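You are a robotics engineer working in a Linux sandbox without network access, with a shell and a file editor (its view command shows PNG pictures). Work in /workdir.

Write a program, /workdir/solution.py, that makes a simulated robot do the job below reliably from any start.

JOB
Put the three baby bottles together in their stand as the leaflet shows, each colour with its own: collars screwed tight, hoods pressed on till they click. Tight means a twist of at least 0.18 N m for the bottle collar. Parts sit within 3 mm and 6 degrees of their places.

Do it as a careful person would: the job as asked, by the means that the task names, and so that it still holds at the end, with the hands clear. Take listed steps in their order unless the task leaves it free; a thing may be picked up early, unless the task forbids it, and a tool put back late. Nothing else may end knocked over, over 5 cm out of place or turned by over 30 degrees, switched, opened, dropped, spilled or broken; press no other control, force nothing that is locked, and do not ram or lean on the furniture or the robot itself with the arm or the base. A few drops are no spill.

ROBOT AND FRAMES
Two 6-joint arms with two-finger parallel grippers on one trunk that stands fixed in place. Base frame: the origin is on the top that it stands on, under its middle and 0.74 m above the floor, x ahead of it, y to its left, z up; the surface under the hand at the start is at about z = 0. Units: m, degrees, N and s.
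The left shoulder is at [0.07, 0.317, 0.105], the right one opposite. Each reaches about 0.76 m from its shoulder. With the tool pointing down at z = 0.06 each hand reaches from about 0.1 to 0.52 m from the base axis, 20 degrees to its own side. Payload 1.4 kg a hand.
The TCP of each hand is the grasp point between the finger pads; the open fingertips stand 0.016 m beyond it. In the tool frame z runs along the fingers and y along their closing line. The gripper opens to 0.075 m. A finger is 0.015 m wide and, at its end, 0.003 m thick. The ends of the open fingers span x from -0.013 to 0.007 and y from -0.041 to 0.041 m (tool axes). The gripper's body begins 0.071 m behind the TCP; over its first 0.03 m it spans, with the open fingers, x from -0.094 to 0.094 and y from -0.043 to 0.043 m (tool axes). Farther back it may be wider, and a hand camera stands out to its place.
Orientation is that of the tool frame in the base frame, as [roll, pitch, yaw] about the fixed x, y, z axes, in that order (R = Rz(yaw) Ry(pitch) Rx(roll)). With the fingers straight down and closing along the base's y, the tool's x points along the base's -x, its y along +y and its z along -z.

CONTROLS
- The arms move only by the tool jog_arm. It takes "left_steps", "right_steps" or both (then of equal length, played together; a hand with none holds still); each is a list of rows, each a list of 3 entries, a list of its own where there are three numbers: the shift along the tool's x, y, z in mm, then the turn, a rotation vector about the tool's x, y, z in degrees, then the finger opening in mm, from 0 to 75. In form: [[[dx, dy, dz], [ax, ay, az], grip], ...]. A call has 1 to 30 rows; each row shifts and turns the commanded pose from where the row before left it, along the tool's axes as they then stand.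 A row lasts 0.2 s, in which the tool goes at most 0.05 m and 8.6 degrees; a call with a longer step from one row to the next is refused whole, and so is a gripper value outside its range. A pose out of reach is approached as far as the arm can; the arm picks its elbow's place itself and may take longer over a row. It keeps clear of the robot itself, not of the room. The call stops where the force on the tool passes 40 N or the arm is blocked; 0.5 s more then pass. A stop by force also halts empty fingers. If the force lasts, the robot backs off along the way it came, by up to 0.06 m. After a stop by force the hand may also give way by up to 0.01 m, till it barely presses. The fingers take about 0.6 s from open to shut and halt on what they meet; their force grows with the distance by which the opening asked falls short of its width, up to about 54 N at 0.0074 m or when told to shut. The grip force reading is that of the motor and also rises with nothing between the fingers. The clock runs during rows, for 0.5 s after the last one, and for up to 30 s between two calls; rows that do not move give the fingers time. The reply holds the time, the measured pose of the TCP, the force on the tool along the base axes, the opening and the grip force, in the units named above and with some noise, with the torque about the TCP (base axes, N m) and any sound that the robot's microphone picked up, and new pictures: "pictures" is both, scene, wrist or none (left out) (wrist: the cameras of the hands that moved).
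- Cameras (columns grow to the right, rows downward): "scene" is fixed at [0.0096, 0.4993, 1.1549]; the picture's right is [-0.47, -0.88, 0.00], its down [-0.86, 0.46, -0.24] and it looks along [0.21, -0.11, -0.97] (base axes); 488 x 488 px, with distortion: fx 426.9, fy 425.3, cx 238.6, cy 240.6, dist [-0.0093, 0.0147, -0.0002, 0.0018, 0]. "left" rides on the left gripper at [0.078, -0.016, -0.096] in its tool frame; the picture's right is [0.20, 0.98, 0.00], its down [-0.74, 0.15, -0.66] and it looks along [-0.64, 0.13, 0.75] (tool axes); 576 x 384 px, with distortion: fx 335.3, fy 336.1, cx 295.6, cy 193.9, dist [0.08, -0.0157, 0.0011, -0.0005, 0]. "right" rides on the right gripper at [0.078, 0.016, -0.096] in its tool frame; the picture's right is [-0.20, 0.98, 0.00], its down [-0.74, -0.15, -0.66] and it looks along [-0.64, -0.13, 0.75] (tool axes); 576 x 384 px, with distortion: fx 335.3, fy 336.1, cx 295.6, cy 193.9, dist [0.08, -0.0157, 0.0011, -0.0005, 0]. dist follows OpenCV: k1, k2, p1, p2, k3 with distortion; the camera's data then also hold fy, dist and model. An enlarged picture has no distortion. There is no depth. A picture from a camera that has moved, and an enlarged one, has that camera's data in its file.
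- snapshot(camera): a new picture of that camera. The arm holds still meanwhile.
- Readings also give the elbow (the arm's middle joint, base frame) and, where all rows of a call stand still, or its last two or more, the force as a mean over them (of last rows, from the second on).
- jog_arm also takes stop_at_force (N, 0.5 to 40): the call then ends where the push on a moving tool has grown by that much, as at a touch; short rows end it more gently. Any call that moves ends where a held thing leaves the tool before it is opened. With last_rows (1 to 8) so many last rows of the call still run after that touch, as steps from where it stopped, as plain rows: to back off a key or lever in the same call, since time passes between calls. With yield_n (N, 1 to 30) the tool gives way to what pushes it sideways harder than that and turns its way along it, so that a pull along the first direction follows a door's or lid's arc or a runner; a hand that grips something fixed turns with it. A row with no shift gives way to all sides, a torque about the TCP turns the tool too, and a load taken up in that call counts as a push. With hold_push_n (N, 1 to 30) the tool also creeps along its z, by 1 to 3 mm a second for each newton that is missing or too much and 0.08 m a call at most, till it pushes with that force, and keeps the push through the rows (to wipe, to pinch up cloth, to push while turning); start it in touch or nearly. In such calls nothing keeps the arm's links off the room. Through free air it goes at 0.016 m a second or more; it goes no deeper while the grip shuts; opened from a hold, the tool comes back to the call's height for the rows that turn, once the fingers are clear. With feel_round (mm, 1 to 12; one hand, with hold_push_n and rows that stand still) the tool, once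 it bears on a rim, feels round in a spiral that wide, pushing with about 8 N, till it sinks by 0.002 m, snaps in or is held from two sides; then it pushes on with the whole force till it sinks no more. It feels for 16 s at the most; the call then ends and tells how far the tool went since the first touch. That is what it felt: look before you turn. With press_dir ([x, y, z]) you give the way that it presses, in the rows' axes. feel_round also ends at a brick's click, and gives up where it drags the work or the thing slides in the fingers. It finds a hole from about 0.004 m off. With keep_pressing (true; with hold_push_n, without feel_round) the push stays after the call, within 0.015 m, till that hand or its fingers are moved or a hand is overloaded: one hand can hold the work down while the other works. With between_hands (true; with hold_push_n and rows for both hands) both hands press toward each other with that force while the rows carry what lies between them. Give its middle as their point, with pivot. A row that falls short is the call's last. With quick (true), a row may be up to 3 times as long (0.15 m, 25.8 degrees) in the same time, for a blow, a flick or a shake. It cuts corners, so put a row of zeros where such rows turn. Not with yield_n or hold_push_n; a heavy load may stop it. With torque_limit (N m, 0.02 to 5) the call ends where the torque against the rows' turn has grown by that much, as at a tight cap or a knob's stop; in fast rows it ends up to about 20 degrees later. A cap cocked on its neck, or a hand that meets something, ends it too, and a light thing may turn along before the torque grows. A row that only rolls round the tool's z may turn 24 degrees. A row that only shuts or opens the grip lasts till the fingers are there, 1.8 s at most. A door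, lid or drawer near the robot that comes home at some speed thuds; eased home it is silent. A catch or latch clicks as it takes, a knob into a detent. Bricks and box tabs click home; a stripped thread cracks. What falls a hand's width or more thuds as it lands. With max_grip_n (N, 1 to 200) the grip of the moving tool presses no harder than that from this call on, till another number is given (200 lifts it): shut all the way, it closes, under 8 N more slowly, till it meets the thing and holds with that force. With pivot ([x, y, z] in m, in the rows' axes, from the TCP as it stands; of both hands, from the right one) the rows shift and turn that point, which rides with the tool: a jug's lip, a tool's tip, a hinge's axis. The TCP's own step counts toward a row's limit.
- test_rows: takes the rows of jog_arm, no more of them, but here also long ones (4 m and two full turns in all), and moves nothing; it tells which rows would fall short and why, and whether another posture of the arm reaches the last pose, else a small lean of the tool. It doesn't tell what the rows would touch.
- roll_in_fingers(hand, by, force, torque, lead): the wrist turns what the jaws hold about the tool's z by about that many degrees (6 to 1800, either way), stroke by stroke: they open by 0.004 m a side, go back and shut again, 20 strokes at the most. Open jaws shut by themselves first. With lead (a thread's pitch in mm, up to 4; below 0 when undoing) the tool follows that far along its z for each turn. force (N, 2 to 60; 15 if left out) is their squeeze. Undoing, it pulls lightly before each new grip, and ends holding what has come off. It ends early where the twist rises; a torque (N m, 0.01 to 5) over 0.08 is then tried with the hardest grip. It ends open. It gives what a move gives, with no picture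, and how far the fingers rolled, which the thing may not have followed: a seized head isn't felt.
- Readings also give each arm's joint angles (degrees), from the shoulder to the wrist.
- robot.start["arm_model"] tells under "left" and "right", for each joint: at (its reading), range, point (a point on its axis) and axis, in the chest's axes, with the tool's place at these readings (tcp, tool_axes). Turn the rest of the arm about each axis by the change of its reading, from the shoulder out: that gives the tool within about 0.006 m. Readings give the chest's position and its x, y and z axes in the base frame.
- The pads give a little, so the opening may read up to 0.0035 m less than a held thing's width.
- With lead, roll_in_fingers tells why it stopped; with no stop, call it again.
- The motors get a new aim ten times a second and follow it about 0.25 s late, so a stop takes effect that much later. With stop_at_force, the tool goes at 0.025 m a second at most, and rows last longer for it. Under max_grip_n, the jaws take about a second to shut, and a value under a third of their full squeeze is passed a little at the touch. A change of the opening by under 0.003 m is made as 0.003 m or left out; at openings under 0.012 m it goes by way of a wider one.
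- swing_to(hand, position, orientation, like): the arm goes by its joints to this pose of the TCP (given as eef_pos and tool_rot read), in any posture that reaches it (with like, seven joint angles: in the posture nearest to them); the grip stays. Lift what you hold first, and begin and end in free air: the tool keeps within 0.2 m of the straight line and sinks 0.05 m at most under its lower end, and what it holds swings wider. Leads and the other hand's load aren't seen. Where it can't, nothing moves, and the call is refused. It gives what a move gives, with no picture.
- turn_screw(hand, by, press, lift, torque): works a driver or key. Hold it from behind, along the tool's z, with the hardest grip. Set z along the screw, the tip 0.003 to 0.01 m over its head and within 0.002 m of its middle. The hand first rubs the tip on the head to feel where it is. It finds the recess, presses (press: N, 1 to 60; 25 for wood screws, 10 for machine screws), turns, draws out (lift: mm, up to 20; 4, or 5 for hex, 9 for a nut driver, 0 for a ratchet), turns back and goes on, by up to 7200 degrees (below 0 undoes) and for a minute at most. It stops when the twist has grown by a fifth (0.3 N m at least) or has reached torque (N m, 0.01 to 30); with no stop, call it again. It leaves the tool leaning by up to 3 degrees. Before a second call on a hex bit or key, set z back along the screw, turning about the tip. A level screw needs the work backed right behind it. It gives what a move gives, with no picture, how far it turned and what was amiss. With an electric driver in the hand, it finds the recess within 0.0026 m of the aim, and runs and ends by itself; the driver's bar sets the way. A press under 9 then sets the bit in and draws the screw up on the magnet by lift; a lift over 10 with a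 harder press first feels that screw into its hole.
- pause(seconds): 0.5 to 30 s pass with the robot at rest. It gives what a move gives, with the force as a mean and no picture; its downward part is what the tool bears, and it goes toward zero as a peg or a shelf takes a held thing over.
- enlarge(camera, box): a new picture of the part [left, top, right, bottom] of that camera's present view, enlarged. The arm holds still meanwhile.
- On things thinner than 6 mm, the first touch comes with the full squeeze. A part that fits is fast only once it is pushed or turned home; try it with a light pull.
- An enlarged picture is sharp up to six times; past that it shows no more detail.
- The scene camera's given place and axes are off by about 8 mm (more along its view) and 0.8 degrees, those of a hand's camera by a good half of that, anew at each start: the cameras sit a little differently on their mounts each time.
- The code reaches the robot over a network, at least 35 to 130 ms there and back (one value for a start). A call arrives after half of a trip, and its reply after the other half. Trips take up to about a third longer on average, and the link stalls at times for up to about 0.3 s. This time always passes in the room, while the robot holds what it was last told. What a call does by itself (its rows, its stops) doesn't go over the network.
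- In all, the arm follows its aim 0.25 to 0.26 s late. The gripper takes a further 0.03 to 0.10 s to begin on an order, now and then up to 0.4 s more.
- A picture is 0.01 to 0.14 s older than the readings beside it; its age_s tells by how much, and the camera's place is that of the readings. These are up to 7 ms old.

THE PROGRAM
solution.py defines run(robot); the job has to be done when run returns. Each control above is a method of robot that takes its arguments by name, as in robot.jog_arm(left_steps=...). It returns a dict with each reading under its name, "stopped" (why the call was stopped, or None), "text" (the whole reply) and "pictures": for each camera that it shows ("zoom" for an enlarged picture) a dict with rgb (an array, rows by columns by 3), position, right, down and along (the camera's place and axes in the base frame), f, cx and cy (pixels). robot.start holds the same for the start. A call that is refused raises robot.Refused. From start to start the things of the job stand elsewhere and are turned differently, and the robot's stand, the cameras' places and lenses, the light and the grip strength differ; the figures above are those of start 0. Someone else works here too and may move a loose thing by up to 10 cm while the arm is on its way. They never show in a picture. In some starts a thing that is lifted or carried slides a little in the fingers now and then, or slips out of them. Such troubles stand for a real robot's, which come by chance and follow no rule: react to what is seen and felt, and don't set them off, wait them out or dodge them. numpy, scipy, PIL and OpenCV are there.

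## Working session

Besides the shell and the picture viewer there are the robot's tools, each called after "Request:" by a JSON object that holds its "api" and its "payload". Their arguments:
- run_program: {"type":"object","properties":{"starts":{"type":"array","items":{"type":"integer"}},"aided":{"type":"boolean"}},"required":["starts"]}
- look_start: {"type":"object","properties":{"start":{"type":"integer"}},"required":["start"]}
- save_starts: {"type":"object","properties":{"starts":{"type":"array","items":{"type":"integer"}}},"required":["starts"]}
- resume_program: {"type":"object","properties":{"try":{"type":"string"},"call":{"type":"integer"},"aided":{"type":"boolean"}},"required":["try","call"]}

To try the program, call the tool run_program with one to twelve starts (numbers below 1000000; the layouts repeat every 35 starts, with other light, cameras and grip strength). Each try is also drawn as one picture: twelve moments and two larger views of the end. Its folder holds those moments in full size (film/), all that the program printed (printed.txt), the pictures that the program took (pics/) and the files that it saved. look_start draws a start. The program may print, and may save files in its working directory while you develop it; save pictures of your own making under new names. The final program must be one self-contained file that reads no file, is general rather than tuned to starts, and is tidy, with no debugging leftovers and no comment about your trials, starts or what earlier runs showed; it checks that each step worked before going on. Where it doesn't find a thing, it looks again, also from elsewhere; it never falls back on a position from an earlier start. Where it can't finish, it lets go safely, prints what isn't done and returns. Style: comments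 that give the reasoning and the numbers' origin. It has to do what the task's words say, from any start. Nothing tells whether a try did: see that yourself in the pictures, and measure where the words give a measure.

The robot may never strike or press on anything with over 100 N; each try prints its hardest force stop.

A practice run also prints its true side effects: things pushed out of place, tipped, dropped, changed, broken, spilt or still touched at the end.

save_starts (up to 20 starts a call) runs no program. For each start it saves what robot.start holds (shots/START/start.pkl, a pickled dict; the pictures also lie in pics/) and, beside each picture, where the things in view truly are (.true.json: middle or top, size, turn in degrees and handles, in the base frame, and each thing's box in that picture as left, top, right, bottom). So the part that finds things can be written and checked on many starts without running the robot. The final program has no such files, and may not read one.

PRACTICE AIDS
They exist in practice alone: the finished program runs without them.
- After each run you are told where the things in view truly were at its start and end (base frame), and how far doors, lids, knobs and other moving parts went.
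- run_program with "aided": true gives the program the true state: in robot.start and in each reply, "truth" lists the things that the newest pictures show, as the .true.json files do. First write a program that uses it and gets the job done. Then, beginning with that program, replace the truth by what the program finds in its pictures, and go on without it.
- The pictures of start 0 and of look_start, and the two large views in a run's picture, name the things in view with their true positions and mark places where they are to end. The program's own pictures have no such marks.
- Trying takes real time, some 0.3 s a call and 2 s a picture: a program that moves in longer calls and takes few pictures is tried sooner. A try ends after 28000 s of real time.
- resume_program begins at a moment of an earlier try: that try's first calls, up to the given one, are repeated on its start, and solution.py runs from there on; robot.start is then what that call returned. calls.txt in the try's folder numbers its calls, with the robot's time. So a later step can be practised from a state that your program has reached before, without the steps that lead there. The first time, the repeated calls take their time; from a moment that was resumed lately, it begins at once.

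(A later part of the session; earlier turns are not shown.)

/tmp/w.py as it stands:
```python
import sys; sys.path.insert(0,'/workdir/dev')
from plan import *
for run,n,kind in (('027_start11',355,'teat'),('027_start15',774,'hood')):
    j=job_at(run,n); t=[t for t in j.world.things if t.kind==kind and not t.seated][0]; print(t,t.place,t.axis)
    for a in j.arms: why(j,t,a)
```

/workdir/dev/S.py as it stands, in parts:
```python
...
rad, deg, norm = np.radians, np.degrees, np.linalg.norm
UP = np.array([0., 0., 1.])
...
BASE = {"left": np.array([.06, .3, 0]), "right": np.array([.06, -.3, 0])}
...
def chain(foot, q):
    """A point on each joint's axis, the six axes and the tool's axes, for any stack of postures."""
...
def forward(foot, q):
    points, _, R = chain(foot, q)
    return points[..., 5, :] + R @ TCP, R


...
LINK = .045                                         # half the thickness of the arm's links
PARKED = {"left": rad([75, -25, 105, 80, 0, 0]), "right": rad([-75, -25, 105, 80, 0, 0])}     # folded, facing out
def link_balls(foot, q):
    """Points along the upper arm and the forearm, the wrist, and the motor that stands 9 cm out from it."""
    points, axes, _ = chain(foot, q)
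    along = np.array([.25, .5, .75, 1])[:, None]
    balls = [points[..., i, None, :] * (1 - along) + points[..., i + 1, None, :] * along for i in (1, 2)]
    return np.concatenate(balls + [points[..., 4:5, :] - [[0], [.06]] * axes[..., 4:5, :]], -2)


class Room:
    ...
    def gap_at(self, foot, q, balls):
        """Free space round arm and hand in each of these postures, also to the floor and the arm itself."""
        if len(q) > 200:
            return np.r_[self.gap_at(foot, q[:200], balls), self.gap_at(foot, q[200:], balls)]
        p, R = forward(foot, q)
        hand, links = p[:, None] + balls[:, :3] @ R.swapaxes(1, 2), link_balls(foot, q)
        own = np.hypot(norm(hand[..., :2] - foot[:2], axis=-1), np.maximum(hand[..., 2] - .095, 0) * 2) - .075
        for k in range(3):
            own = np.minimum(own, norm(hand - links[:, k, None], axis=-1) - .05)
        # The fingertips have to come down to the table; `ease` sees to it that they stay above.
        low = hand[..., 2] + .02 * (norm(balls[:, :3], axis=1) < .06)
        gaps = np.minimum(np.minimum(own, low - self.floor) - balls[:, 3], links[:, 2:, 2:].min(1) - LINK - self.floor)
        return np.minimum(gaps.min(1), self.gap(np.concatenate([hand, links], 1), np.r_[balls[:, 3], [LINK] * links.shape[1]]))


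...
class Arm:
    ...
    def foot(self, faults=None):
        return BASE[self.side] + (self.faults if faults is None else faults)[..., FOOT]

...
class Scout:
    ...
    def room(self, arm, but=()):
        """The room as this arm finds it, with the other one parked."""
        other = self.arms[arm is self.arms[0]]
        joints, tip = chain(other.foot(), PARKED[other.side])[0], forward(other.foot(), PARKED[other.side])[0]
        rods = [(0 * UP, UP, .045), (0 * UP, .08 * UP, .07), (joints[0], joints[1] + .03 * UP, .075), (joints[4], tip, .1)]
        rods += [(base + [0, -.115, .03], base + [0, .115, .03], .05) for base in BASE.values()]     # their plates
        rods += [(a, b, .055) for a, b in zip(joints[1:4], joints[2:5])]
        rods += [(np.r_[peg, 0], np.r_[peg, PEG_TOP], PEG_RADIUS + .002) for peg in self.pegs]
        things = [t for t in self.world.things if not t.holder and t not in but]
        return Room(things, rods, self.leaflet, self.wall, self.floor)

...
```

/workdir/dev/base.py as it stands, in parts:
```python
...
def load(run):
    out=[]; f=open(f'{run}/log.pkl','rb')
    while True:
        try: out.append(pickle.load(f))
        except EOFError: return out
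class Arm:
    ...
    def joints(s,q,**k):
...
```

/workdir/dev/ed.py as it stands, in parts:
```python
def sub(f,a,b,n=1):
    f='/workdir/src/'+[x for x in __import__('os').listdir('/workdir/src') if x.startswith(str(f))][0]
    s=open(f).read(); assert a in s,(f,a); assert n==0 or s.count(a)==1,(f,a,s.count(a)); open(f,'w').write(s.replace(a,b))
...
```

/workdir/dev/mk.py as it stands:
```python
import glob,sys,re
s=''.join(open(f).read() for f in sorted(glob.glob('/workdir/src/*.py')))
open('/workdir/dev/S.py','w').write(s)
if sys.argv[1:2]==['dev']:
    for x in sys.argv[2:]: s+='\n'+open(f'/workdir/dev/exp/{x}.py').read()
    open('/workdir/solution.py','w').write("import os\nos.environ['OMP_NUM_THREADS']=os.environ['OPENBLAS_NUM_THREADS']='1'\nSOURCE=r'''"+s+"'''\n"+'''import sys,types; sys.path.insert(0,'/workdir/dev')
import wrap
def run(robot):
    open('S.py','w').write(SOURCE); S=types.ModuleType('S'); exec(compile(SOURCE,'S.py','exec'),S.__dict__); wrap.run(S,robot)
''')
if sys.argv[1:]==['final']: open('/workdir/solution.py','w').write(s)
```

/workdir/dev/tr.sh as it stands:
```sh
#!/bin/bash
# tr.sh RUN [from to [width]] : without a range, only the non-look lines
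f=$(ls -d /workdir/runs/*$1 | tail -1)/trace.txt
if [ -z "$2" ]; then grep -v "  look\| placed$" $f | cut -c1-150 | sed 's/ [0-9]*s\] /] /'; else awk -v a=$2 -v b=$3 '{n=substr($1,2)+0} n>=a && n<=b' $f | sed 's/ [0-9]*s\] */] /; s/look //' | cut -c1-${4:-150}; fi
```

View /workdir/v/a.png

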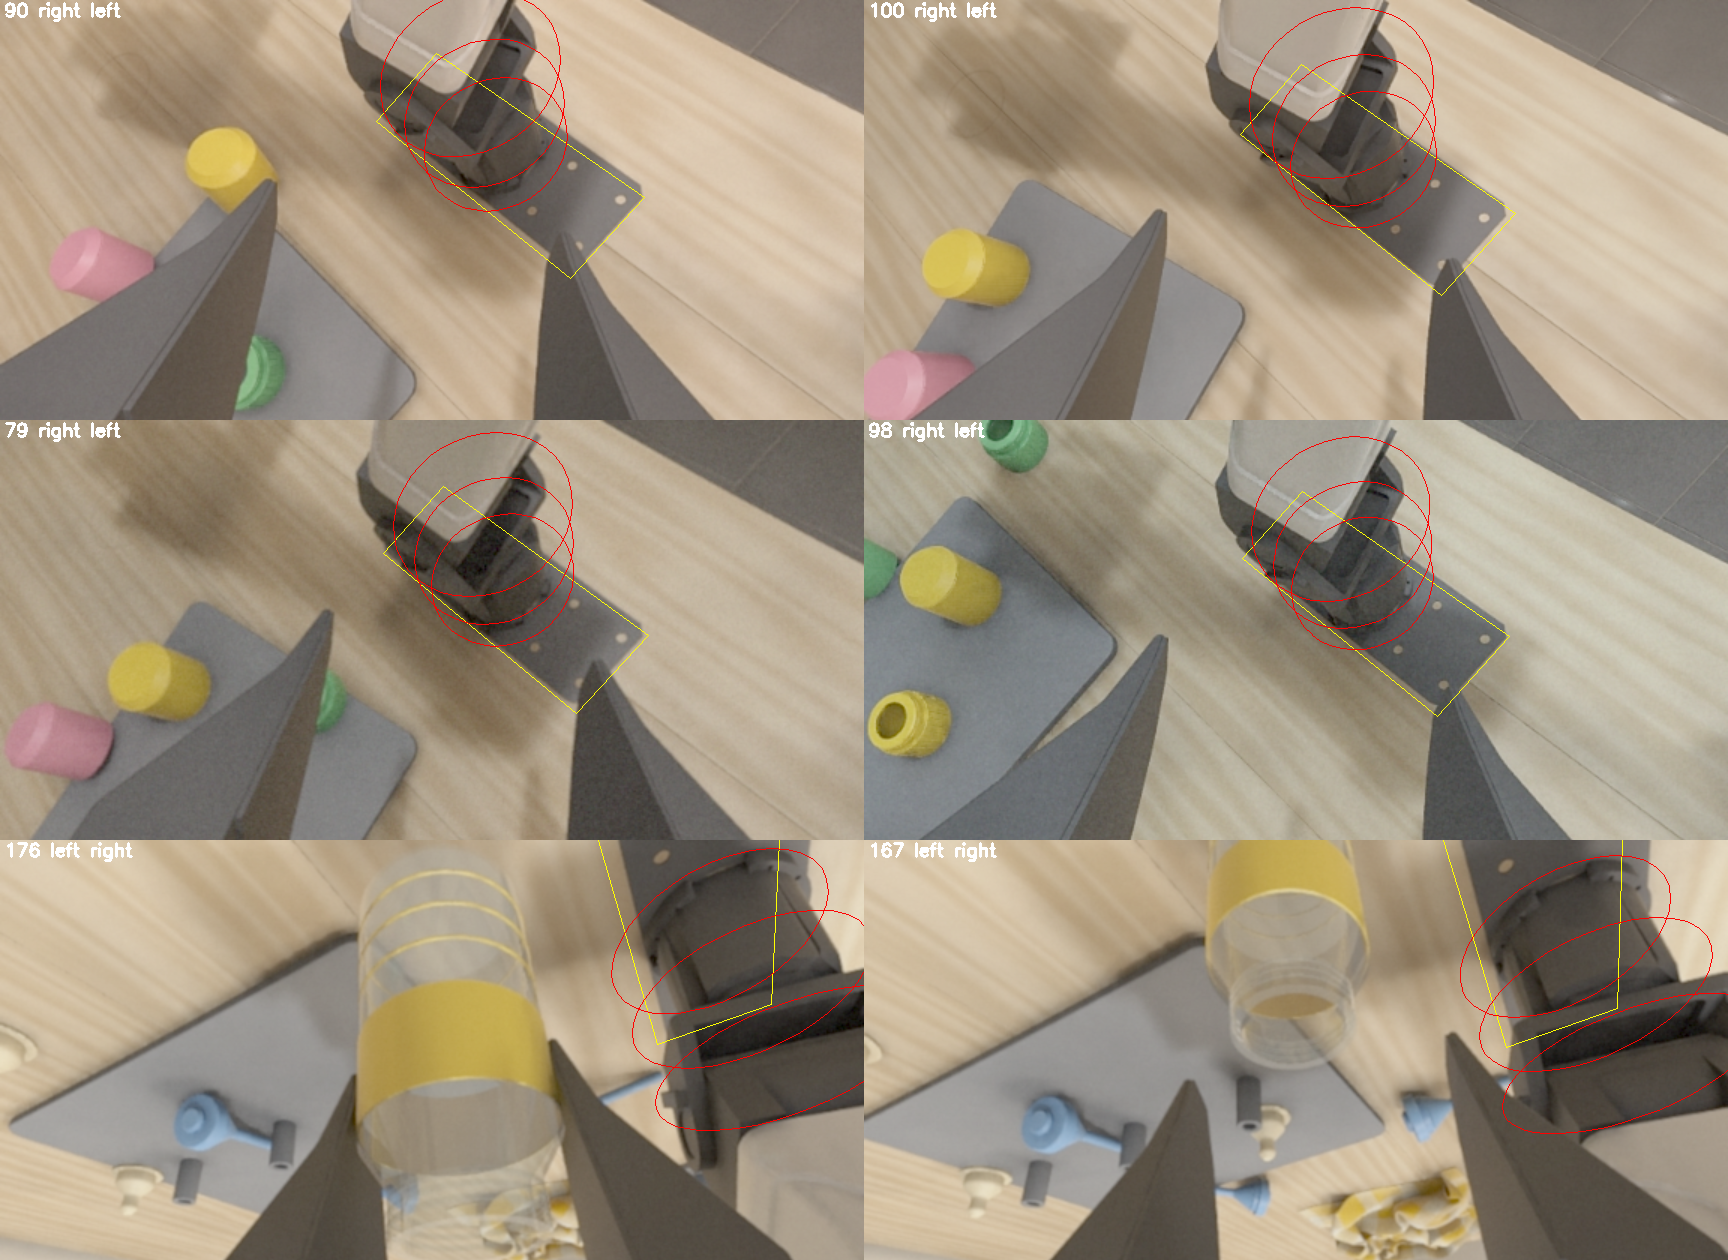

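```bash
cd /workdir; cat dev/ed.py; python3 - <<'E'
import sys; sys.path.insert(0,'dev')
from ed import *
sub('50','''        joints, tip = chain(other.foot(), PARKED[other.side])[0], forward(other.foot(), PARKED[other.side])[0]
        rods = [(0 * UP, UP, .045), (0 * UP, .08 * UP, .07), (joints[0], joints[1] + .03 * UP, .075), (joints[4], tip, .1)]
        rods += [(base + [0, -.115, .03], base + [0, .115, .03], .05) for base in BASE.values()]     # their plates
''','''        (joints, axes, _), tip = chain(other.foot(), PARKED[other.side]), forward(other.foot(), PARKED[other.side])[0]
        rods = [(0 * UP, UP, .045), (0 * UP, .08 * UP, .07), (joints[4], tip, .1)]      # the camera's mast; that hand
        rods += [(base, base + .1 * UP, LINK) for base in BASE.values()]
        rods += [(joints[1] - .055 * axes[1], joints[1] + .055 * axes[1], .05)]
''')
sub('40','''    """Points along the upper arm and the forearm, the wrist, and the motor that stands 9 cm out from it."""
    points, axes, _ = chain(foot, q)
    along = np.array([.25, .5, .75, 1])[:, None]
    balls = [points[..., i, None, :] * (1 - along) + points[..., i + 1, None, :] * along for i in (1, 2)]
''','''    """Both sides of the shoulder, points along the upper arm and the forearm, the wrist, and the motor
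    that stands 9 cm out from it."""
    points, axes, _ = chain(foot, q)
    along = np.array([.25, .5, .75, 1])[:, None]
    balls = [points[..., 1:2, :] + [[-.02], [.02]] * axes[..., 1:2, :]]
    balls += [points[..., i, None, :] * (1 - along) + points[..., i + 1, None, :] * along for i in (1, 2)]
''')
sub('40','''        own = np.hypot(norm(hand[..., :2] - foot[:2], axis=-1), np.maximum(hand[..., 2] - .095, 0) * 2) - .075
        for k in range(3):
            own = np.minimum(own, norm(hand - links[:, k, None], axis=-1) - .05)
''','''        own = np.min([norm(hand - links[:, k, None], axis=-1) for k in range(5)], 0) - .05
        links = links[:, 4:]
''')
sub('40','links[:, 2:, 2:].min(1)','links[..., 2:].min(1)')
E
python3 dev/mk.py; python3 /tmp/w.py; dev/tr.sh 027_start13 340 490 190
```

```text
def sub(f,a,b,n=1):
    f='/workdir/src/'+[x for x in __import__('os').listdir('/workdir/src') if x.startswith(str(f))][0]
    s=open(f).read(); assert a in s,(f,a); assert n==0 or s.count(a)==1,(f,a,s.count(a)); open(f,'w').write(s.replace(a,b))
def between(f,a,b,new):
    f='/workdir/src/'+[x for x in __import__('os').listdir('/workdir/src') if x.startswith(str(f))][0]
    s=open(f).read(); i=s.index(a); j=s.index(b,i) if b else len(s); open(f,'w').write(s[:i]+new+s[j:])
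beige teat [0.12 0.18 0.  ] [ 0.01 -0.    1.  ]
left 0.031 score lean leeway gaps dig level q [  1.6  10.   17.4  23.6  35.   21.3   0.  -56.6 -29.5 145.7  57.3  -6.6 -45.2]
left 0.031 score lean leeway gaps dig level q [  1.6  10.   16.1  23.8  35.   21.2   0.  -56.1 -29.5 145.6  58.6  -7.7 -54.7]
left 0.031 score lean leeway gaps dig level q [  1.6   5.   16.4  25.7  35.   21.8   0.  -52.6 -25.1 143.8  58.   -2.9 -41.4]
right 0.031 score lean leeway gaps dig level q [  2.2  40.   29.7  32.8  35.   19.7   0.   72.4  37.   79.8  44.7 -36.8 -60.3]
right 0.031 score lean leeway gaps dig level q [  2.2  40.   40.1  33.   35.   19.7   0.   73.2  32.7  87.6  34.4 -32.7 -48. ]
right 0.031 score lean leeway gaps dig level q [  2.2  40.   48.4  33.2  35.   19.6   0.   74.4  29.3  93.7  26.1 -27.4 -36.6]
yellow hood [ 0.15 -0.25  0.01] [-0.13 -0.13  0.98]
left 0.028 score lean leeway gaps dig level q [  0.8  60.   40.1  13.6  12.2  19.8   0.  -70.8  44.   73.4  27.3  37.9  43.2]
left 0.028 score lean leeway gaps dig level q [  0.9  55.    9.3  25.8  13.2  20.8   0.  -70.8  54.6  50.5  52.   39.5  56.3]
left 0.028 score lean leeway gaps dig level q [  0.9  60.   20.5  14.5  13.2  20.9   0.  -69.5  51.9  57.7  44.7  44.2  55.4]
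right 0.028 score lean leeway gaps dig level q [ -0.3 -50.    0.9   0.2  -4.6  19.8   0.1  18.3  17.9 126.7  76.4  -6.1  -0.8]
right 0.028 score lean leeway gaps dig level q [ -0.2 -45.    2.8  -3.   -3.6  18.8   0.1  11.7  13.  129.6  74.   -9.3   1.5]
right 0.028 score lean leeway gaps dig level q [ -0.2 -50.    1.1   1.9  -3.5  19.    0.1  11.8  18.2 127.4  76.1  -9.5   0.7]
[340] l  watch<line_up bv*79/4 e(-0.0,0.4,0.9) t0/1 bv85/3 bv81/3 bt76/10 bt92/10 gb89/10 yb84/5 e(1.5,0.7,0.2) t0/0 pb94/6
[342] l  watch<line_up bv*79/4 e(-0.2,-0.3,0.6) t0/2 bv89/3 bv80/3 bt76/10 bt87/10 gb90/10 yb82/5 e(1.5,0.8,0.1) t0/0 pb94/6
[346] l  watch<line_up bv*75/4 e(-0.1,-0.1,1.1) t0/1 bv86/3 bv79/3 bt79/10 bt95/10 gb91/10 yb75/5 e(1.5,0.6,0.1) t0/0 pb94/6
[349] trouble: the blue vent does not go in
[351] set_down blue vent
[353] l  watch<set_down bv*88/8 e(0.3,-0.1,-0.3) t77/76 gr83/4 yr85/6 gb91/3
[355] let_go off [0. 0. 0.] F [-0.1  1.9  5.1] 
[358] l  set_down gr83/5 yr85/6 bv86/10 e(-0.2,-0.2,0.1) t78/78 gb81/5
[360] l  inspect<find gr63/5 bv87/3 bv87/10 e(0.2,-0.3,-1.3) t78/78 bt92/10 bt95/10 gb63/7 yb71/6 e(0.6,1.2,0.3) t0/0
[360] grip blue vent [0.33 0.36 0.02] axis [0.02 0.98 0.21] left lean 70 h 75 q [ 25.  15. 114.  55.   7. -63.] 0.9s
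[362] l  check<pick bv88/7 e(0.4,-0.4,-0.8) t78/78 bt96/10
[365] l  check<pick bv77/8 e(0.4,-0.4,-0.8) t78/78
[369] l  watch<pick bv*98/7 e(0.9,0.3,-1.1) t78/78 bt96/10
[369] set_down blue vent
[371] l  watch<set_down bv*99/7 e(0.1,1.3,0.4) t78/78 gr85/6 pc65/5 pr93/6 gc84/8 gb76/7 pb83/8
[374] let_go off [0. 0. 0.] F [-0.6  0.   1.1] 
[377] l  set_down gr87/5 pc75/5 pr95/6 yc91/3 gc89/8 bv94/8 e(-0.9,1.2,1.3) t78/78 gb74/7 pb82/8
[379] l  inspect<find gr91/6 gh89/8 ph88/3 pc92/10 pr89/3 yc86/10 bv75/10 e(-0.7,1.2,0.8) t78/78 gb84/10
[379] grip blue vent [0.21 0.18 0.02] axis [ 0.69 -0.69  0.21] right lean 55 h 75 q [ 61.  42.  75.  55. -22. 107.] 0.2s
[382] r  check<pick gr79/4 pr89/4 yc97/3 gc84/9 bv91/9 e(-0.6,1.3,0.9) t78/78 gb69/4
[385] r  check<pick gc84/3 bv92/9 e(-0.8,1.3,1.0) t78/78
[390] r  watch<pick bv*97/8 e(-0.1,1.0,-0.3) t77/78 gr84/3 pr83/5 gc86/10 gb74/5
[390] put blue vent lean 54 open 0.0353 q [ 78.  40.  63.  23. -10.  -8.]
[392] r  watch<line_up bv*88/8 e(3.4,1.1,0.5) t1/2 bt95/7
[394] r  watch<line_up bv*84/4 e(2.3,1.3,-0.3) t1/2 bt86/3 bt96/10 bt22/4?
[395] let_go off [1.02 0.78 7.39] F [0.5 5.2 2.1] 
[398] r  sits<accept bt96/3
[402] l  inspect<sits gr83/6 pr80/6 yr67/6 bv87/6 bv86/4 bv91/7 e(0.9,0.3,-0.3) t2/0 bt93/10 gb62/10 yb54/10 e(0.3,0.8,0.1) t0/0 pb53/10
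[402] sits True [ 0.27 -0.79 -0.45] tilt 1.9
[402] blue vent placed
[404] l  inspect<find bt96/10
[404] grip beige teat [0.34 0.52 0.02] axis [0.01 0.01 1.  ] left lean 25 h 31 q [ 38.   9. 115.  32.  -2.  -4.] 0.1s
[406] l  check<pick bt94/6 e(4.4,1.7,-1.3) t1/0
[409] l  check<pick bt86/10 e(4.3,1.7,-1.2) t1/0
[413] trouble: the left arm was stopped in row 3 (left hand): the held thing left the tool; the commanded pose is now the measured one
[417] l  inspect<find bt87/10
[417] grip beige teat [0.26 0.46 0.01] axis [-0.   -0.25  0.97] left lean 20 h 31 q [ 32.  -7. 131.  50.   8.  94.] 0.2s
[419] l  check<pick gr97/4 yr93/5 bt85/10 e(2.2,0.8,-0.7) t14/14 yb91/5 pb95/4 +beige teat[0.34 0.52 0.02]
[422] l  check<pick yr76/3 bt89/10 e(2.1,0.8,-0.7) t14/14 bt90/7
[426] trouble: the left arm was stopped in row 5 (left hand): the held thing left the tool; the commanded pose is now the measured one
[430] l  inspect<find bt80/10
[430] grip beige teat [0.01 0.53 0.01] axis [-0.01  0.    1.  ] left lean 30 h 31 q [110. -20. 143.  35.  21.  39.] 0.1s
[432] l  check<pick bt91/5 e(-0.8,-0.2,1.3) t0/0
[435] l  check<pick bt84/10 e(-0.8,-0.2,1.4) t0/0
[440] trouble: the left arm was stopped in row 4 (left hand): the held thing left the tool; the commanded pose is now the measured one
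[444] l  inspect<find bt95/10
[444] grip beige teat [0.33 0.52 0.02] axis [ 0.01 -0.    1.  ] left lean 25 h 31 q [ 40.   9. 114.  34.   9.  21.] 0.1s
[446] l  check<pick bt93/6 e(-0.1,0.1,0.5) t0/0
[449] l  check<pick bt89/10 e(-0.1,0.2,0.2) t0/0
[454] l  watch<pick bt*93/7 e(-0.2,0.4,0.7) t1/0
[454] put beige teat lean 25 open 0.0101 q [ -7. -27. 117.  65.   0.  -1.]
[456] l  watch<line_up bt*87/7 e(-0.8,1.3,0.9) t0/1 pc85/7 bv97/3 bv86/5 e(-0.3,0.1,-0.9) t1/0 pb85/7
[458] l  watch<line_up bt*84/7 e(-0.8,0.7,1.2) t0/1 pc82/10 bv72/4 e(-0.2,0.1,-0.9) t1/0 pb79/6
[460] l  watch<line_up bt*79/7 e(-0.8,1.0,1.7) t1/0 pc83/10 bv72/3 e(-0.3,0.1,-0.9) t1/0 pb82/6
[461] let_go off [3.28 0.32 1.86] F [-1.2 -0.4  6. ] 
[464] l  sits<accept pc90/5 bv95/5 pb84/7 bt88/6 e(-0.9,0.7,0.9) t1/0
[464] sits True [-1.    0.13  1.51] tilt 0.5
[464] beige teat placed
[466] l  find yr74/4 +beige teat[0.24 0.47 0.01]
[468] l  inspect<find bt61/10
[468] grip beige teat [0.25 0.47 0.01] axis [-0.12  0.99 -0.09] left lean 95 h 31 q [ 51.  11. 118.  51.   0. -46.] 1.3s
[470] l  check<pick bt88/10 e(-1.5,2.1,-3.4) t94/87
[473] l  check<pick bt84/10 e(-1.4,2.0,-2.8) t93/87
[478] trouble: the left arm was stopped in row 5 (left hand): the held thing left the tool; the commanded pose is now the measured one
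[482] l  find gr70/5 gb68/6 yb73/5 bt78/3 +beige teat[0.23 0.47 0.02]
[484] l  inspect<find bt95/10 +beige teat[0.04 0.52 0.02]
[484] grip beige teat [0.23 0.47 0.02] axis [ 0.3   0.95 -0.13] left lean 80 h 31 q [ 61.  23. 108.  62.  23.  -8.] 1.0s
[486] l  check<pick bt88/10 e(-0.9,-0.3,0.4) t97/97
[489] trouble: the hand met something on its way to the beige teat
```

```bash
cd /workdir; cat dev/base.py | sed -n '/class Log/,$p' | head -50; cat dev/cl.py; python3 dev/cl.py 027_start13 409 414 teat;  python3 dev/cl.py 027_start13 422 427 teat; python3 dev/cl.py 027_start13 435 441 teat; python3 dev/cl.py 027_start13 449 454 teat
```

```text
class Log:
    def __init__(s,robot): s.robot=robot; s.start=robot.start; s.Refused=robot.Refused; s.n=0; s.f=open('log.pkl','wb'); s.put('start',{},robot.start); s.last=dict(robot.start)
    def put(s,name,k,r):
        d={a:b for a,b in r.items() if a!='pictures'}
        d['pictures']={c:{a:(b if a!='rgb' else cv2.imencode('.png',b)[1]) for a,b in p.items()} for c,p in (r.get('pictures') or {}).items()}
        pickle.dump((s.n,name,k,d),s.f); s.f.flush()
    def __getattr__(s,name):
        def f(**k):
            s.n+=1; r=getattr(s.robot,name)(**k); s.put(name,k,r); s.last.update(r); return r
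        return f
def load(run):
    out=[]; f=open(f'{run}/log.pkl','rb')
    while True:
        try: out.append(pickle.load(f))
        except EOFError: return out
class Arm:
    def __init__(s,robot,side): s.r=robot; s.side=side; s.grip=75; s.sync()
    def pose(s): return np.array(s.r.last[s.side+'_eef_pos']),Rot.from_euler('xyz',s.r.last[s.side+'_tool_rot'],degrees=True).as_matrix()
    def q(s): return canon(s.side,s.r.last[s.side+'_joint angles'])
    def sync(s): s.p,s.R=s.pose()
    def play(s,poses,still=0,**k):
        rows=[]
        for p,R in poses:
            rows.append([(1000*s.R.T@(p-s.p)).tolist(),deg(rv(s.R.T@R)).tolist(),s.grip]); s.p,s.R=p,R
        rows+=[[[0,0,0],[0,0,0],s.grip]]*still
        for i in range(0,len(rows),30):
            r=s.r.jog_arm(**{s.side+'_steps':rows[i:i+30]},**k)
            if r['stopped']: print('STOP',r['stopped']); s.sync(); break
        return r
    def line(s,p,R=None,step=.03,ang=7,**k):
        R=s.R if R is None else R; p=np.array(p,float); w=rv(s.R.T@R)
        n=int(max(np.linalg.norm(p-s.p)/step,deg(np.linalg.norm(w))/ang))+1
        return s.play([(s.p+(p-s.p)*t,s.R@ex(w*t)) for t in np.arange(1,n+1)/n],**k)
    def joints(s,q,**k):
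        q0=ik(s.side,s.p,s.R)
        if q0 is None: q0=s.q()
        n=1
        while True:
            P=[fk(s.side,q0+(q-q0)*t) for t in np.arange(n+1)/n]
            if all(np.linalg.norm(a[0]-b[0])<.04 and deg(np.linalg.norm(rv(a[1].T@b[1])))<7.5 for a,b in zip(P,P[1:])): break
            n+=1
        return s.play(P[1:],**k)
    def err(s):
        p,R=s.pose(); return (1000*(p-s.p)).round(1),deg(rv(R@s.R.T)).round(2)
CAM={'left':(np.array([.078,-.016,-.096]),np.array([[0.203, 0.979, 0.0], [-0.738, 0.153, -0.657], [-0.644, 0.133, 0.754]]).T),
     'right':(np.array([.078,.016,-.096]),np.array([[-0.203, 0.979, 0.0], [-0.738, -0.153, -0.657], [-0.644, -0.133, 0.754]]).T)}
def proj(pic,X):
    v=(np.atleast_2d(X)-pic['position'])@np.array([pic['right'],pic['down'],pic['along']]).T
    x=v[:,:2]/v[:,2:]
    if 'dist' in pic:
"calls of a run: cl.py RUN from to"
import sys; sys.path.insert(0,'/workdir/dev')
from lk import *
run=find(sys.argv[1]); L=load(run); K=looks(run); a,b=map(int,sys.argv[2:4]); want=sys.argv[4] if len(sys.argv)>4 else None
np.set_printoptions(precision=1)
for n,name,k,d in L[a:b+1]:
    if name!='jog_arm':
        if want: print(n,name,[(np.array(t['centre'])*1000,t['tilt']) for t in d.get('truth',[]) if want in t['name']])
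        continue
    s='left' if 'left_steps' in k else 'right'; rows=k[s+'_steps']; f=K[max(x for x in K if x<=n and K[x]['side']==s)]
    arm=FA(); arm.side=s; arm.reply=d; arm.heard=''; arm.reading=lambda x:Arm.reading(arm,x); Arm.read(arm,d); arm.faults=f['faults']
    p,R=forward(arm.foot(),arm.motors+joint_error(arm.motors,f['slack'],arm.faults))
    print(n,s[0],len(rows),'d',np.sum([r[0] for r in rows],0),'g%.0f'%rows[-1][2],*[f'{x[:4]}={v}' for x,v in k.items() if 'steps' not in x],'p',p*1000,'o%.1f'%(1000*arm.opening),'F',arm.reading('ft_force').round(),(d['stopped'] or '')[:70].replace('stopped in row','').replace(' hand',''),d.get('heard') or '')
409 snapshot [(array([  8., 533.,  19.]), 0), (array([333., 523.,  27.]), 0), (array([ 363., -143.,   32.]), 0), (array([373., -11.,  32.]), 0), (array([ 102., -104.,   32.]), 0)]
410 l 2 d [0. 0. 0.] g10 max_=12 p [334.4 521.7  42.8] o14.8 F [0. 0. 6.]  
411 l 1 d [0. 0. 0.] g10 p [334.4 521.8  42.9] o13.7 F [-4. -4.  2.]  
412 l 1 d [0. 0. 0.] g10 p [334.4 521.8  43. ] o13.5 F [-3. -4.  4.]  
413 l 7 d [-26.3   2.7 -66.8] g10 p [336.  522.6  83.5] o11.4 F [ 0. -1.  0.]  3 (left): the held thing left the tool; the comman 
414 l 3 d [0. 0. 0.] g10 p [336.2 522.2  83.4] o11.4 F [0. 0. 0.]  
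422 snapshot [(array([  8., 533.,  19.]), 0), (array([334., 523.,  27.]), 0), (array([257., 454.,  23.]), 14), (array([ 363., -143.,   32.]), 0), (array([373., -11.,  32.]), 0), (array([ 102., -104.,   32.]), 0)]
423 l 2 d [0. 0. 0.] g10 max_=12 p [256.9 453.9  41.6] o9.3 F [-3. -3.  7.]  
424 l 1 d [0. 0. 0.] g10 p [256.7 453.9  40.8] o11.0 F [-0. -1.  3.]  1 (left): the held thing left the tool; the comman 
425 l 1 d [0. 0. 0.] g10 p [256.7 453.9  40.8] o11.0 F [-0. -1.  1.]  
426 l 7 d [ -6.7  -3.2 -70.4] g10 p [250.6 451.4  96.5] o8.9 F [1. 1. 0.]  5 (left): the held thing left the tool; the comman 
427 l 3 d [0. 0. 0.] g10 p [250.8 451.2  96.6] o8.9 F [ 0.  0. -1.]  
435 snapshot [(array([  8., 533.,  19.]), 0), (array([335., 523.,  27.]), 0), (array([ 363., -143.,   32.]), 0), (array([373., -11.,  32.]), 0), (array([ 102., -104.,   32.]), 0)]
436 l 2 d [ 4.6 -2.  -0.5] g30 p [  6.2 528.2  37. ] o29.8 F [-1. -2. -1.]  
437 l 2 d [0. 0. 0.] g10 max_=12 p [  5.  528.3  38.3] o11.4 F [-0. -1.  2.]  1 (left): the force on the tool passed its limit a 
438 l 1 d [0. 0. 0.] g10 p [  4.9 528.4  38.4] o10.8 F [-0. -1.  4.]  
439 l 1 d [0. 0. 0.] g10 p [  4.9 528.5  38.5] o10.8 F [-0.  0.  3.]  
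440 l 7 d [-32.1  -1.2 -62.9] g10 p [  5.9 528.7  82.4] o12.2 F [-0.  0. -2.]  4 (left): the held thing left the tool; the comman 
441 l 3 d [0. 0. 0.] g10 p [  5.9 528.4  82.4] o8.7 F [ 0. -1. -1.]  
449 snapshot [(array([ 44., 517.,  11.]), 111), (array([335., 523.,  27.]), 0), (array([ 363., -143.,   32.]), 0), (array([373., -11.,  32.]), 0), (array([ 102., -104.,   32.]), 0)]
450 l 2 d [ 4.1 -2.9 -0.4] g30 p [330.3 521.7  43.6] o30.2 F [-2. -1.  0.]  
451 l 2 d [0. 0. 0.] g10 max_=12 p [330.4 522.   44.7] o10.1 F [-2. -1.  0.]  
452 l 1 d [0. 0. 0.] g10 p [330.4 522.   44.8] o10.1 F [-1. -2. -1.]  
453 l 7 d [-29.1   0.9 -66.5] g10 p [331.5 520.7 114.8] o10.1 F [-1.  0. -1.]  
454 snapshot [(array([ 44., 517.,  11.]), 111), (array([335., 523.,  96.]), 0), (array([ 363., -143.,   32.]), 0), (array([373., -11.,  32.]), 0), (array([ 102., -104.,   32.]), 0)]
```

```bash
cd /workdir; python3 dev/lk.py 027_start13 409 422 435 449 -n 2 -z 2 -c 130,60,430,270; cat > /tmp/t.py <<'E'
import sys; sys.path.insert(0,'/workdir/dev')
from lk import *
import re
for run in sorted(glob.glob('/workdir/runs/02[67]_*')):
    L=load(run); out=[]; i=0
    while i<len(L):
        n,name,k,d=L[i]
        if name=='jog_arm' and k.get('max_grip_n')==12:
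            s='left' if 'left_steps' in k else 'right'; o=[]; j=i
            while j<i+6 and L[j][1]=='jog_arm':
                dd=L[j][3]; o.append('%.1f/%.0f'%(1000*dd[s+'_opening'],dd[s+'_gripper_force'])+('!' if dd['stopped'] else '')); 
                if len(L[j][2][s+'_steps'])>3: break
                j+=1
            out.append(f'{n}:'+','.join(o))
        i+=1
    print(run[-11:],*out)
E
python3 /tmp/t.py
```

```text
026_start13 403:9.9/18,11.2/13!,10.6/9,10.4/9,10.3/7 427:11.0/8,11.0/8,12.3/0! 445:10.3/13,9.9/5!,10.3/6 465:12.7/0!,7.4/44!,9.9/7,9.9/7,9.9/7 487:11.6/7,10.4/5!,12.7/0!,7.2/47,9.3/6 514:10.1/6!,10.1/5,10.1/6 532:9.9/10,9.9/8,9.7/8 554:10.1/6!,10.3/6,10.3/6 575:7.2/58!,7.2/58,7.2/58 595:26.4/9,26.4/9,23.4/7,40.3/0,40.3/0 610:20.9/7,20.9/8,11.8/11,29.3/0,29.3/0 626:16.9/10,16.9/9,16.0/8 648:8.9/38!,10.1/8,10.1/8,10.1/8 672:21.3/5,17.7/7,15.8/10,15.8/10,15.8/10 694:10.8/21,9.9/9!,9.7/8,9.7/8 715:9.9/23,9.9/7!,9.9/7 737:10.1/10,10.1/10,9.7/8! 757:11.0/10,10.8/8,8.7/0! 771:9.7/7!,9.7/7,9.7/7
/026_start2 313:12.7/0!,10.5/6,10.5/6,10.5/6 336:10.0/7,9.7/5,9.7/6 368:10.8/6,10.5/5,10.5/5
026_start21 260:10.6/8,10.6/8,10.2/7 283:10.2/8,10.2/7,10.2/8 306:10.9/7,10.9/8,10.6/6
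026_start23 297:10.5/7,10.5/6,10.3/6 318:12.6/0!,10.1/8,10.1/7,10.1/7 341:10.3/8,10.1/7,9.9/6
/026_start3 268:7.4/55!,7.4/55,7.4/55 291:10.4/8,10.4/8,10.4/8 317:10.7/3!,7.4/45!,10.0/6,10.0/6,10.0/6
026_start32 296:10.1/7,9.9/7,9.9/7 326:10.1/8,9.9/6,9.9/7 358:10.8/7,11.0/12!,10.1/8
027_start10 284:12.0/20,10.5/9!,10.1/7,10.1/7 307:9.9/19,10.7/7!,10.1/5,10.1/4,10.1/5 335:13.3/0!,7.4/43!,9.9/7,9.7/6,9.7/6
027_start11 282:10.0/7,10.0/7,10.0/7 314:10.6/7,12.6/0!,10.4/6,10.4/7,10.4/7
027_start13 410:14.8/8,13.7/10,13.5/10,11.4/0! 423:9.3/39,11.0/8!,11.0/8,8.9/0! 437:11.4/11!,10.8/8,10.8/8,12.2/1! 451:10.1/8,10.1/8,10.1/8 476:10.8/9,10.8/8,8.7/0! 501:12.5/7,10.3/7!,10.1/6,10.1/6 534:10.6/8,10.3/6,10.3/7 596:26.8/8,26.8/8,19.6/6,36.5/0,36.7/0 611:28.5/8,28.5/8,17.9/2,34.6/0,34.8/0 627:27.6/7,27.6/7,15.0/6,31.7/0,31.9/0
027_start14 300:10.5/7,10.5/6,10.4/6 326:10.0/17,10.5/8!,10.4/7,10.4/7 351:10.7/9,10.4/7,10.2/7
027_start15 315:10.5/6,10.1/5,10.1/5 343:10.9/0,10.5/0,10.5/0,27.3/0,27.3/0 357:10.1/5,10.1/5,10.1/5 388:9.7/8,9.4/7!,9.4/6
027_start16 283:10.5/8,10.1/6,10.1/6 307:13.3/0!,10.5/6!,10.1/5,10.1/5 334:12.5/10,7.0/53!,7.0/53,7.0/53
027_start35 320:9.7/7!,9.7/7,9.7/7 344:7.4/42!,10.1/7,10.1/7,10.1/7 372:9.4/18,10.5/8!,10.1/7,10.1/6
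/027_start4 461:9.7/3!,10.1/5,10.1/6 483:7.8/28!,10.3/4,10.3/4,10.3/4 508:10.2/7,10.0/6,10.0/6
/027_start6 311:9.7/13,10.9/10!,10.1/6,10.5/6,10.1/5 343:10.9/7,10.9/8,10.1/5 368:14.0/8,12.5/9,12.5/9,12.5/0! 385:10.5/5,10.1/5,10.1/4
/027_start7 322:10.2/7,10.1/6,10.1/6 345:10.1/8,9.9/7,9.9/7 367:10.4/18,12.9/0!,7.4/42!,10.1/6,10.1/7
/027_start8 258:10.4/8,10.2/7,10.2/6 279:11.9/7,7.5/50!,7.5/51,7.4/51 301:9.8/14,10.9/9!,10.3/6,10.3/6,10.3/6
/027_start9 304:10.1/9,10.1/8,9.8/7 327:10.1/6,9.8/6,9.8/6 350:11.2/8,10.9/7,10.5/4 375:10.1/7,10.1/7,10.1/6
```

View /workdir/v/a.png

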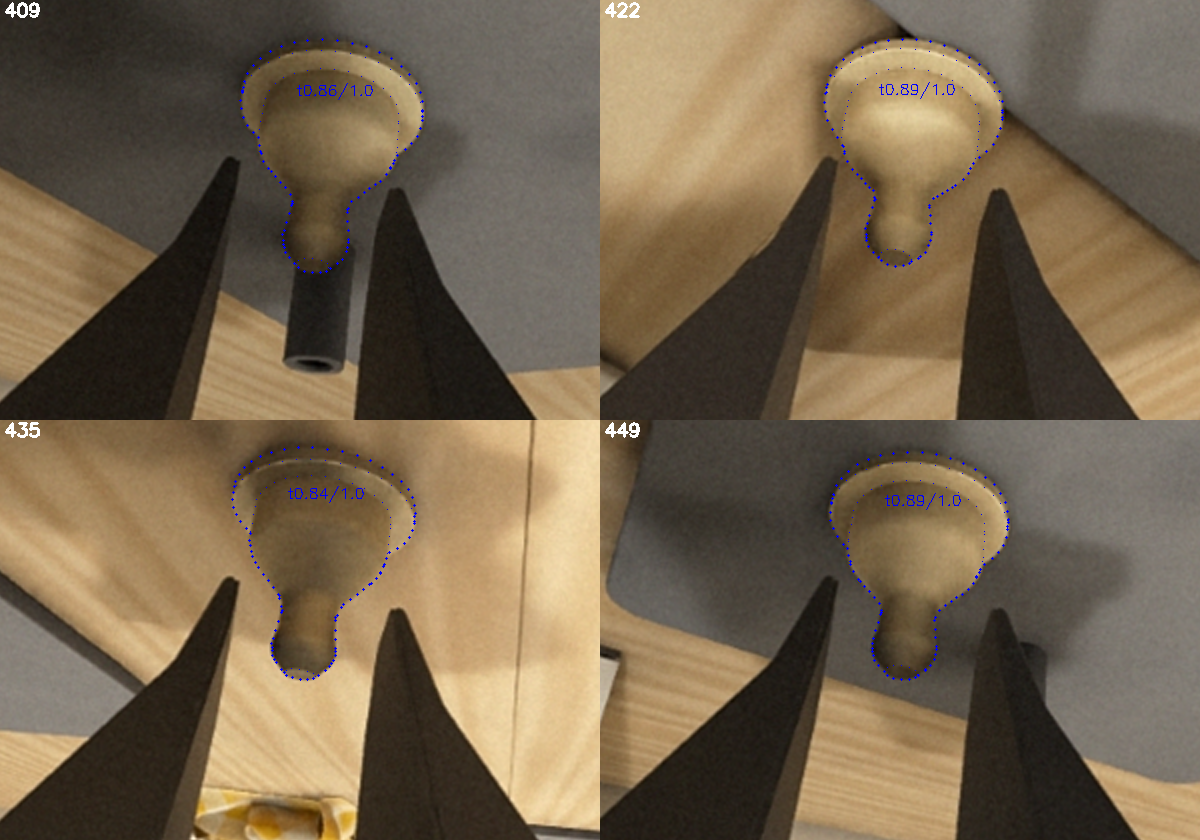

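```bash
cd /workdir; dev/tr.sh 027_start13 486 630 170 | grep -v "^\S* [lr]  find" | sed 's/ [gpy][rbch][0-9]*\/[0-9]*[?!]*//g; s/ bv[0-9]*\/[0-9]*[?!]*//g'
```

```text
[486] l  check<pick bt88/10 e(-0.9,-0.3,0.4) t97/97
[489] trouble: the hand met something on its way to the beige teat
[493] l  inspect<find bt62/10 e(-3.1,8.0,-0.2) t97/94 bt85/9
[493] grip beige teat [0.23 0.47 0.02] axis [ 0.3   0.95 -0.12] left lean 90 h 31 q [ 50.  17. 111.  59.   3. -22.] 1.1s
[495] l  check<pick bt52/10 e(-3.0,7.6,-0.6) t97/94
[498] l  check<pick bt52/10 e(-3.0,7.5,-0.4) t97/94
[505] l  watch<pick bt*39/9! e(1.7,9.8,0.8) t97/97
[506] l  watch<pick bt*94/9 e(-0.7,1.0,-1.9) t97/97
[506] set_down beige teat
[508] l  watch<set_down bt*92/9 e(1.1,-0.2,0.1) t45/45
[510] let_go off [ 0.    0.   12.98] F [-0.4 -0.3  2.7] 
[513] l  set_down
[516] l  inspect<find bt85/10
[516] grip beige teat [0.04 0.52 0.01] axis [ 0.79 -0.41 -0.46] left lean 95 h 31 q [ 60.  -9. 147.  42. -22.  88.] 1.3s
[519] l  check<pick bt87/10 e(-1.2,0.2,-0.7) t117/111
[522] trouble: the hand met something on its way to the beige teat
[526] l  inspect<find bt85/3 bt86/10
[526] grip beige teat [0.26 0.16 0.01] axis [ 0.02 -0.01  1.  ] left lean 25 h 31 q [-35. -14. 139.  31.   0.  -0.] 0.2s
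[528] l  check<pick e(0.5,0.1,-1.8) t1/0 bt94/6 e(1.5,-0.3,-2.1) t1/0
[531] l  check<pick bt82/10 e(0.0,0.2,-0.1) t1/0
[537] l  watch<pick bt*89/7 e(0.4,0.2,1.4) t1/0 e(0.6,0.1,-1.8) t1/0
[537] put beige teat lean 24 open 0.0103 q [-12.  -8. 104.  60.  -1.  -2.]
[539] l  watch<line_up bt*90/7 e(0.6,0.3,-0.3) t1/0 e(0.7,0.1,-1.8) t1/0
[541] l  watch<line_up bt*88/7 e(0.5,-0.1,0.4) t1/1 e(0.7,0.1,-1.8) t1/0
[543] l  watch<line_up bt*89/7 e(-0.0,-0.1,-0.5) t1/1 e(0.7,0.1,-1.8) t1/0
[545] l  watch<line_up bt*88/7 e(-0.2,-0.1,-0.5) t0/1 e(0.7,0.1,-1.8) t1/0
[546] let_go off [ 1.1  -0.26  1.55] F [ 0.5 -0.5  2.1] 
[549] l  sits<accept bt95/6 e(-0.3,1.1,0.2) t1/0
[549] sits True [-0.61 -1.12  1.41] tilt 0.6
[549] beige teat placed
[551] l  inspect<find bt86/10
[551] grip beige teat [0.04 0.52 0.01] axis [ 0.81 -0.39 -0.44] left lean -80 h 31 q [ 71. -13. 145.  43. -36. -81.] 1.3s
[553] l  check<pick bt85/9 e(-0.8,-0.2,-0.7) t117/111
[556] trouble: the hand met something on its way to the beige teat
[560] l  inspect<find bt94/10 e(-0.7,-0.1,-0.6) t117/111
[560] grip beige teat [0.04 0.52 0.01] axis [ 0.81 -0.39 -0.45] left lean 95 h 31 q [ 61.  -8. 146.  43. -22.  86.] 1.1s
[562] l  check<pick bt89/10 e(-0.7,0.0,-0.7) t117/111
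[565] trouble: the hand met something on its way to the beige teat
[569] l  inspect<find bt95/10 e(-0.5,0.0,-0.6) t116/111
[569] grip beige teat [0.04 0.52 0.01] axis [ 0.81 -0.38 -0.44] left lean -80 h 31 q [ 71. -12. 144.  43. -36. -82.] 1.3s
[571] l  check<pick bt87/9 e(-0.6,0.1,-0.8) t116/111
[574] trouble: the hand met something on its way to the beige teat
[578] l  inspect<find bt66/10 e(-0.6,0.1,-0.6) t116/111
[578] grip beige teat [0.04 0.52 0.01] axis [ 0.81 -0.38 -0.44] left lean 95 h 31 q [ 61.  -7. 146.  43. -21.  86.] 1.3s
[580] l  check<pick bt85/10 e(-0.6,0.1,-0.7) t116/111
[583] trouble: the hand met something on its way to the beige teat
[587] l  inspect<find bt95/10 e(-0.6,0.0,-0.6) t116/111
[587] grip beige teat [0.04 0.52 0.01] axis [ 0.81 -0.38 -0.44] left lean -95 h 31 q [ 84. -12. 141.  43. -20. -70.] 1.3s
[589] l  check<pick bt83/10 e(-0.6,0.0,-0.2) t116/111
[593] l  check<pick bt83/8 e(-0.6,0.1,-0.0) t116/111
[597] trouble: the grip on the beige teat failed at 27 mm
[602] l  inspect<find bt69/10 e(0.4,0.1,0.1) t116/111
[602] grip beige teat [0.04 0.52 0.01] axis [ 0.81 -0.38 -0.43] left lean -95 h 31 q [ 84. -12. 141.  43. -20. -69.] 1.4s
[604] l  check<pick bt80/10 e(0.4,0.1,0.3) t116/111
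[608] l  check<pick bt83/8 e(0.3,0.1,0.4) t115/111
[612] trouble: the grip on the beige teat failed at 28 mm
[617] l  inspect<find bt76/10 e(1.3,1.0,0.5) t115/111
[617] grip beige teat [0.04 0.52 0.02] axis [ 0.82 -0.38 -0.43] left lean -75 h 31 q [ 68. -11. 145.  44. -40. -86.] 1.6s
[619] l  check<pick bt77/9 e(1.3,1.0,0.6) t115/111
[624] l  check<pick bt80/8 e(1.3,1.0,0.6) t115/111
[628] trouble: the grip on the beige teat failed at 28 mm
```

```bash
cd /workdir; python3 dev/cl.py 027_start13 518 523 | cut -c1-200;  python3 dev/cl.py 027_start13 553 557 | cut -c1-200; python3 dev/cl.py 027_start13 589 598 | cut -c1-200; python3 dev/cl.py 027_start13 620 628 | cut -c1-200; python3 dev/lk.py 027_start13 519 553 593 624 -n 2 -z 2 -c 100,20,500,290
```

```text
518 l 4 d [-3.1  2.6  1.3] g30 p [ 54.8 511.3  83.3] o30.6 F [ 0. -0.  0.]  
520 l 4 d [-11.    4.   26.5] g30 p [ 53.2 512.1  55.2] o30.6 F [-1.  1.  0.]  
521 l 6 d [-17.1  -1.3  37.1] g30 stop=12 p [ 51.3 510.3  19.6] o30.6 F [2. 0. 2.]  5 (left): the force on the tool changed by as much 
522 l 3 d [-5.7  2.6  5.1] g30 stop=12 p [ 51.5 510.4  19.4] o30.6 F [1. 1. 3.]  2 (left): the force on the tool changed by as much 
523 l 3 d [ 0.2 -2.6  0.5] g30 p [ 50.4 509.5  19.3] o30.6 F [ 5. -0.  4.]  
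554 l 4 d [18.7 -1.5 24.6] g30 p [ 58.3 508.2  52.5] o30.2 F [0. 2. 0.]  
555 l 6 d [24.4 -0.6 31.1] g30 stop=12 p [ 58.2 508.3  18.7] o30.0 F [-0. -2.  2.]  6 (left): the force on the tool changed by as much 
556 l 3 d [ 4.5 -1.1  4.6] g30 stop=12 p [ 58.1 508.3  18.6] o30.2 F [-1. -1.  2.]  2 (left): the force on the tool changed by as much 
557 l 3 d [ 1.2  2.3 -1.2] g30 p [ 59.2 507.8  18.6] o30.2 F [-0.  1.  0.]  
590 l 4 d [11.2 -3.5 27.9] g30 p [ 57.  509.5  53.7] o29.5 F [1. 2. 1.]  
591 l 6 d [15.1 -1.5 36.3] g30 stop=12 p [ 57.2 508.9  19. ] o29.5 F [-0. -3.  4.]  6 (left): the force on the tool changed by as much 
592 l 3 d [ 1.7 -1.5  4.4] g30 stop=12 p [ 57.  508.8  18.9] o29.5 F [-0. -2.  2.]  3 (left): the force on the tool changed by as much 
594 l 2 d [ 2.4 -2.8  4.5] g30 p [ 56.9 507.9  17.4] o29.3 F [ 1. -3. 20.]  
595 l 2 d [2.1 2.7 2.5] g30 p [ 56.5 506.9  15.4] o29.5 F [ 3. -2. 25.]  
596 l 2 d [0. 0. 0.] g10 max_=12 p [ 56.4 506.   15.6] o26.8 F [ 2. -3. 26.]  
597 l 1 d [0. 0. 0.] g10 p [ 56.4 506.   15.6] o26.8 F [ 2. -2. 26.]  
598 l 3 d [-3.3  6.7 -4. ] g10 p [ 56.2 507.7  18.1] o19.6 F [ 4. -1. 14.]  
620 l 4 d [18.9 -4.6 21.9] g30 p [ 59.9 511.7  54.7] o29.6 F [-0. -1.  1.]  
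621 l 2 d [ 1.4  5.6 -0.3] g30 p [ 57.4 510.2  54.3] o29.6 F [2. 1. 0.]  
622 l 6 d [27.6 -4.2 29.7] g30 stop=12 p [ 56.8 507.4  18.2] o29.6 F [ 0. -1.  1.]  6 (left): the force on the tool changed by as much 
623 l 3 d [ 2.9 -2.3  2.5] g30 stop=12 p [ 56.5 507.4  18.2] o29.6 F [ 2. -1.  4.]  3 (left): the force on the tool changed by as much 
625 l 2 d [ 4.9 -4.1  2.7] g30 p [ 56.4 507.9  17.4] o29.5 F [ 6. -5. 20.]  
626 l 2 d [0.9 1.1 1.9] g30 p [ 56.1 506.7  15.6] o29.3 F [ 5. -9. 24.]  
627 l 2 d [0. 0. 0.] g10 max_=12 p [ 56.3 507.1  15.7] o27.6 F [ 7. -5. 22.]  
628 l 1 d [0. 0. 0.] g10 p [ 56.3 507.1  15.7] o27.6 F [ 8. -5. 23.]  
```

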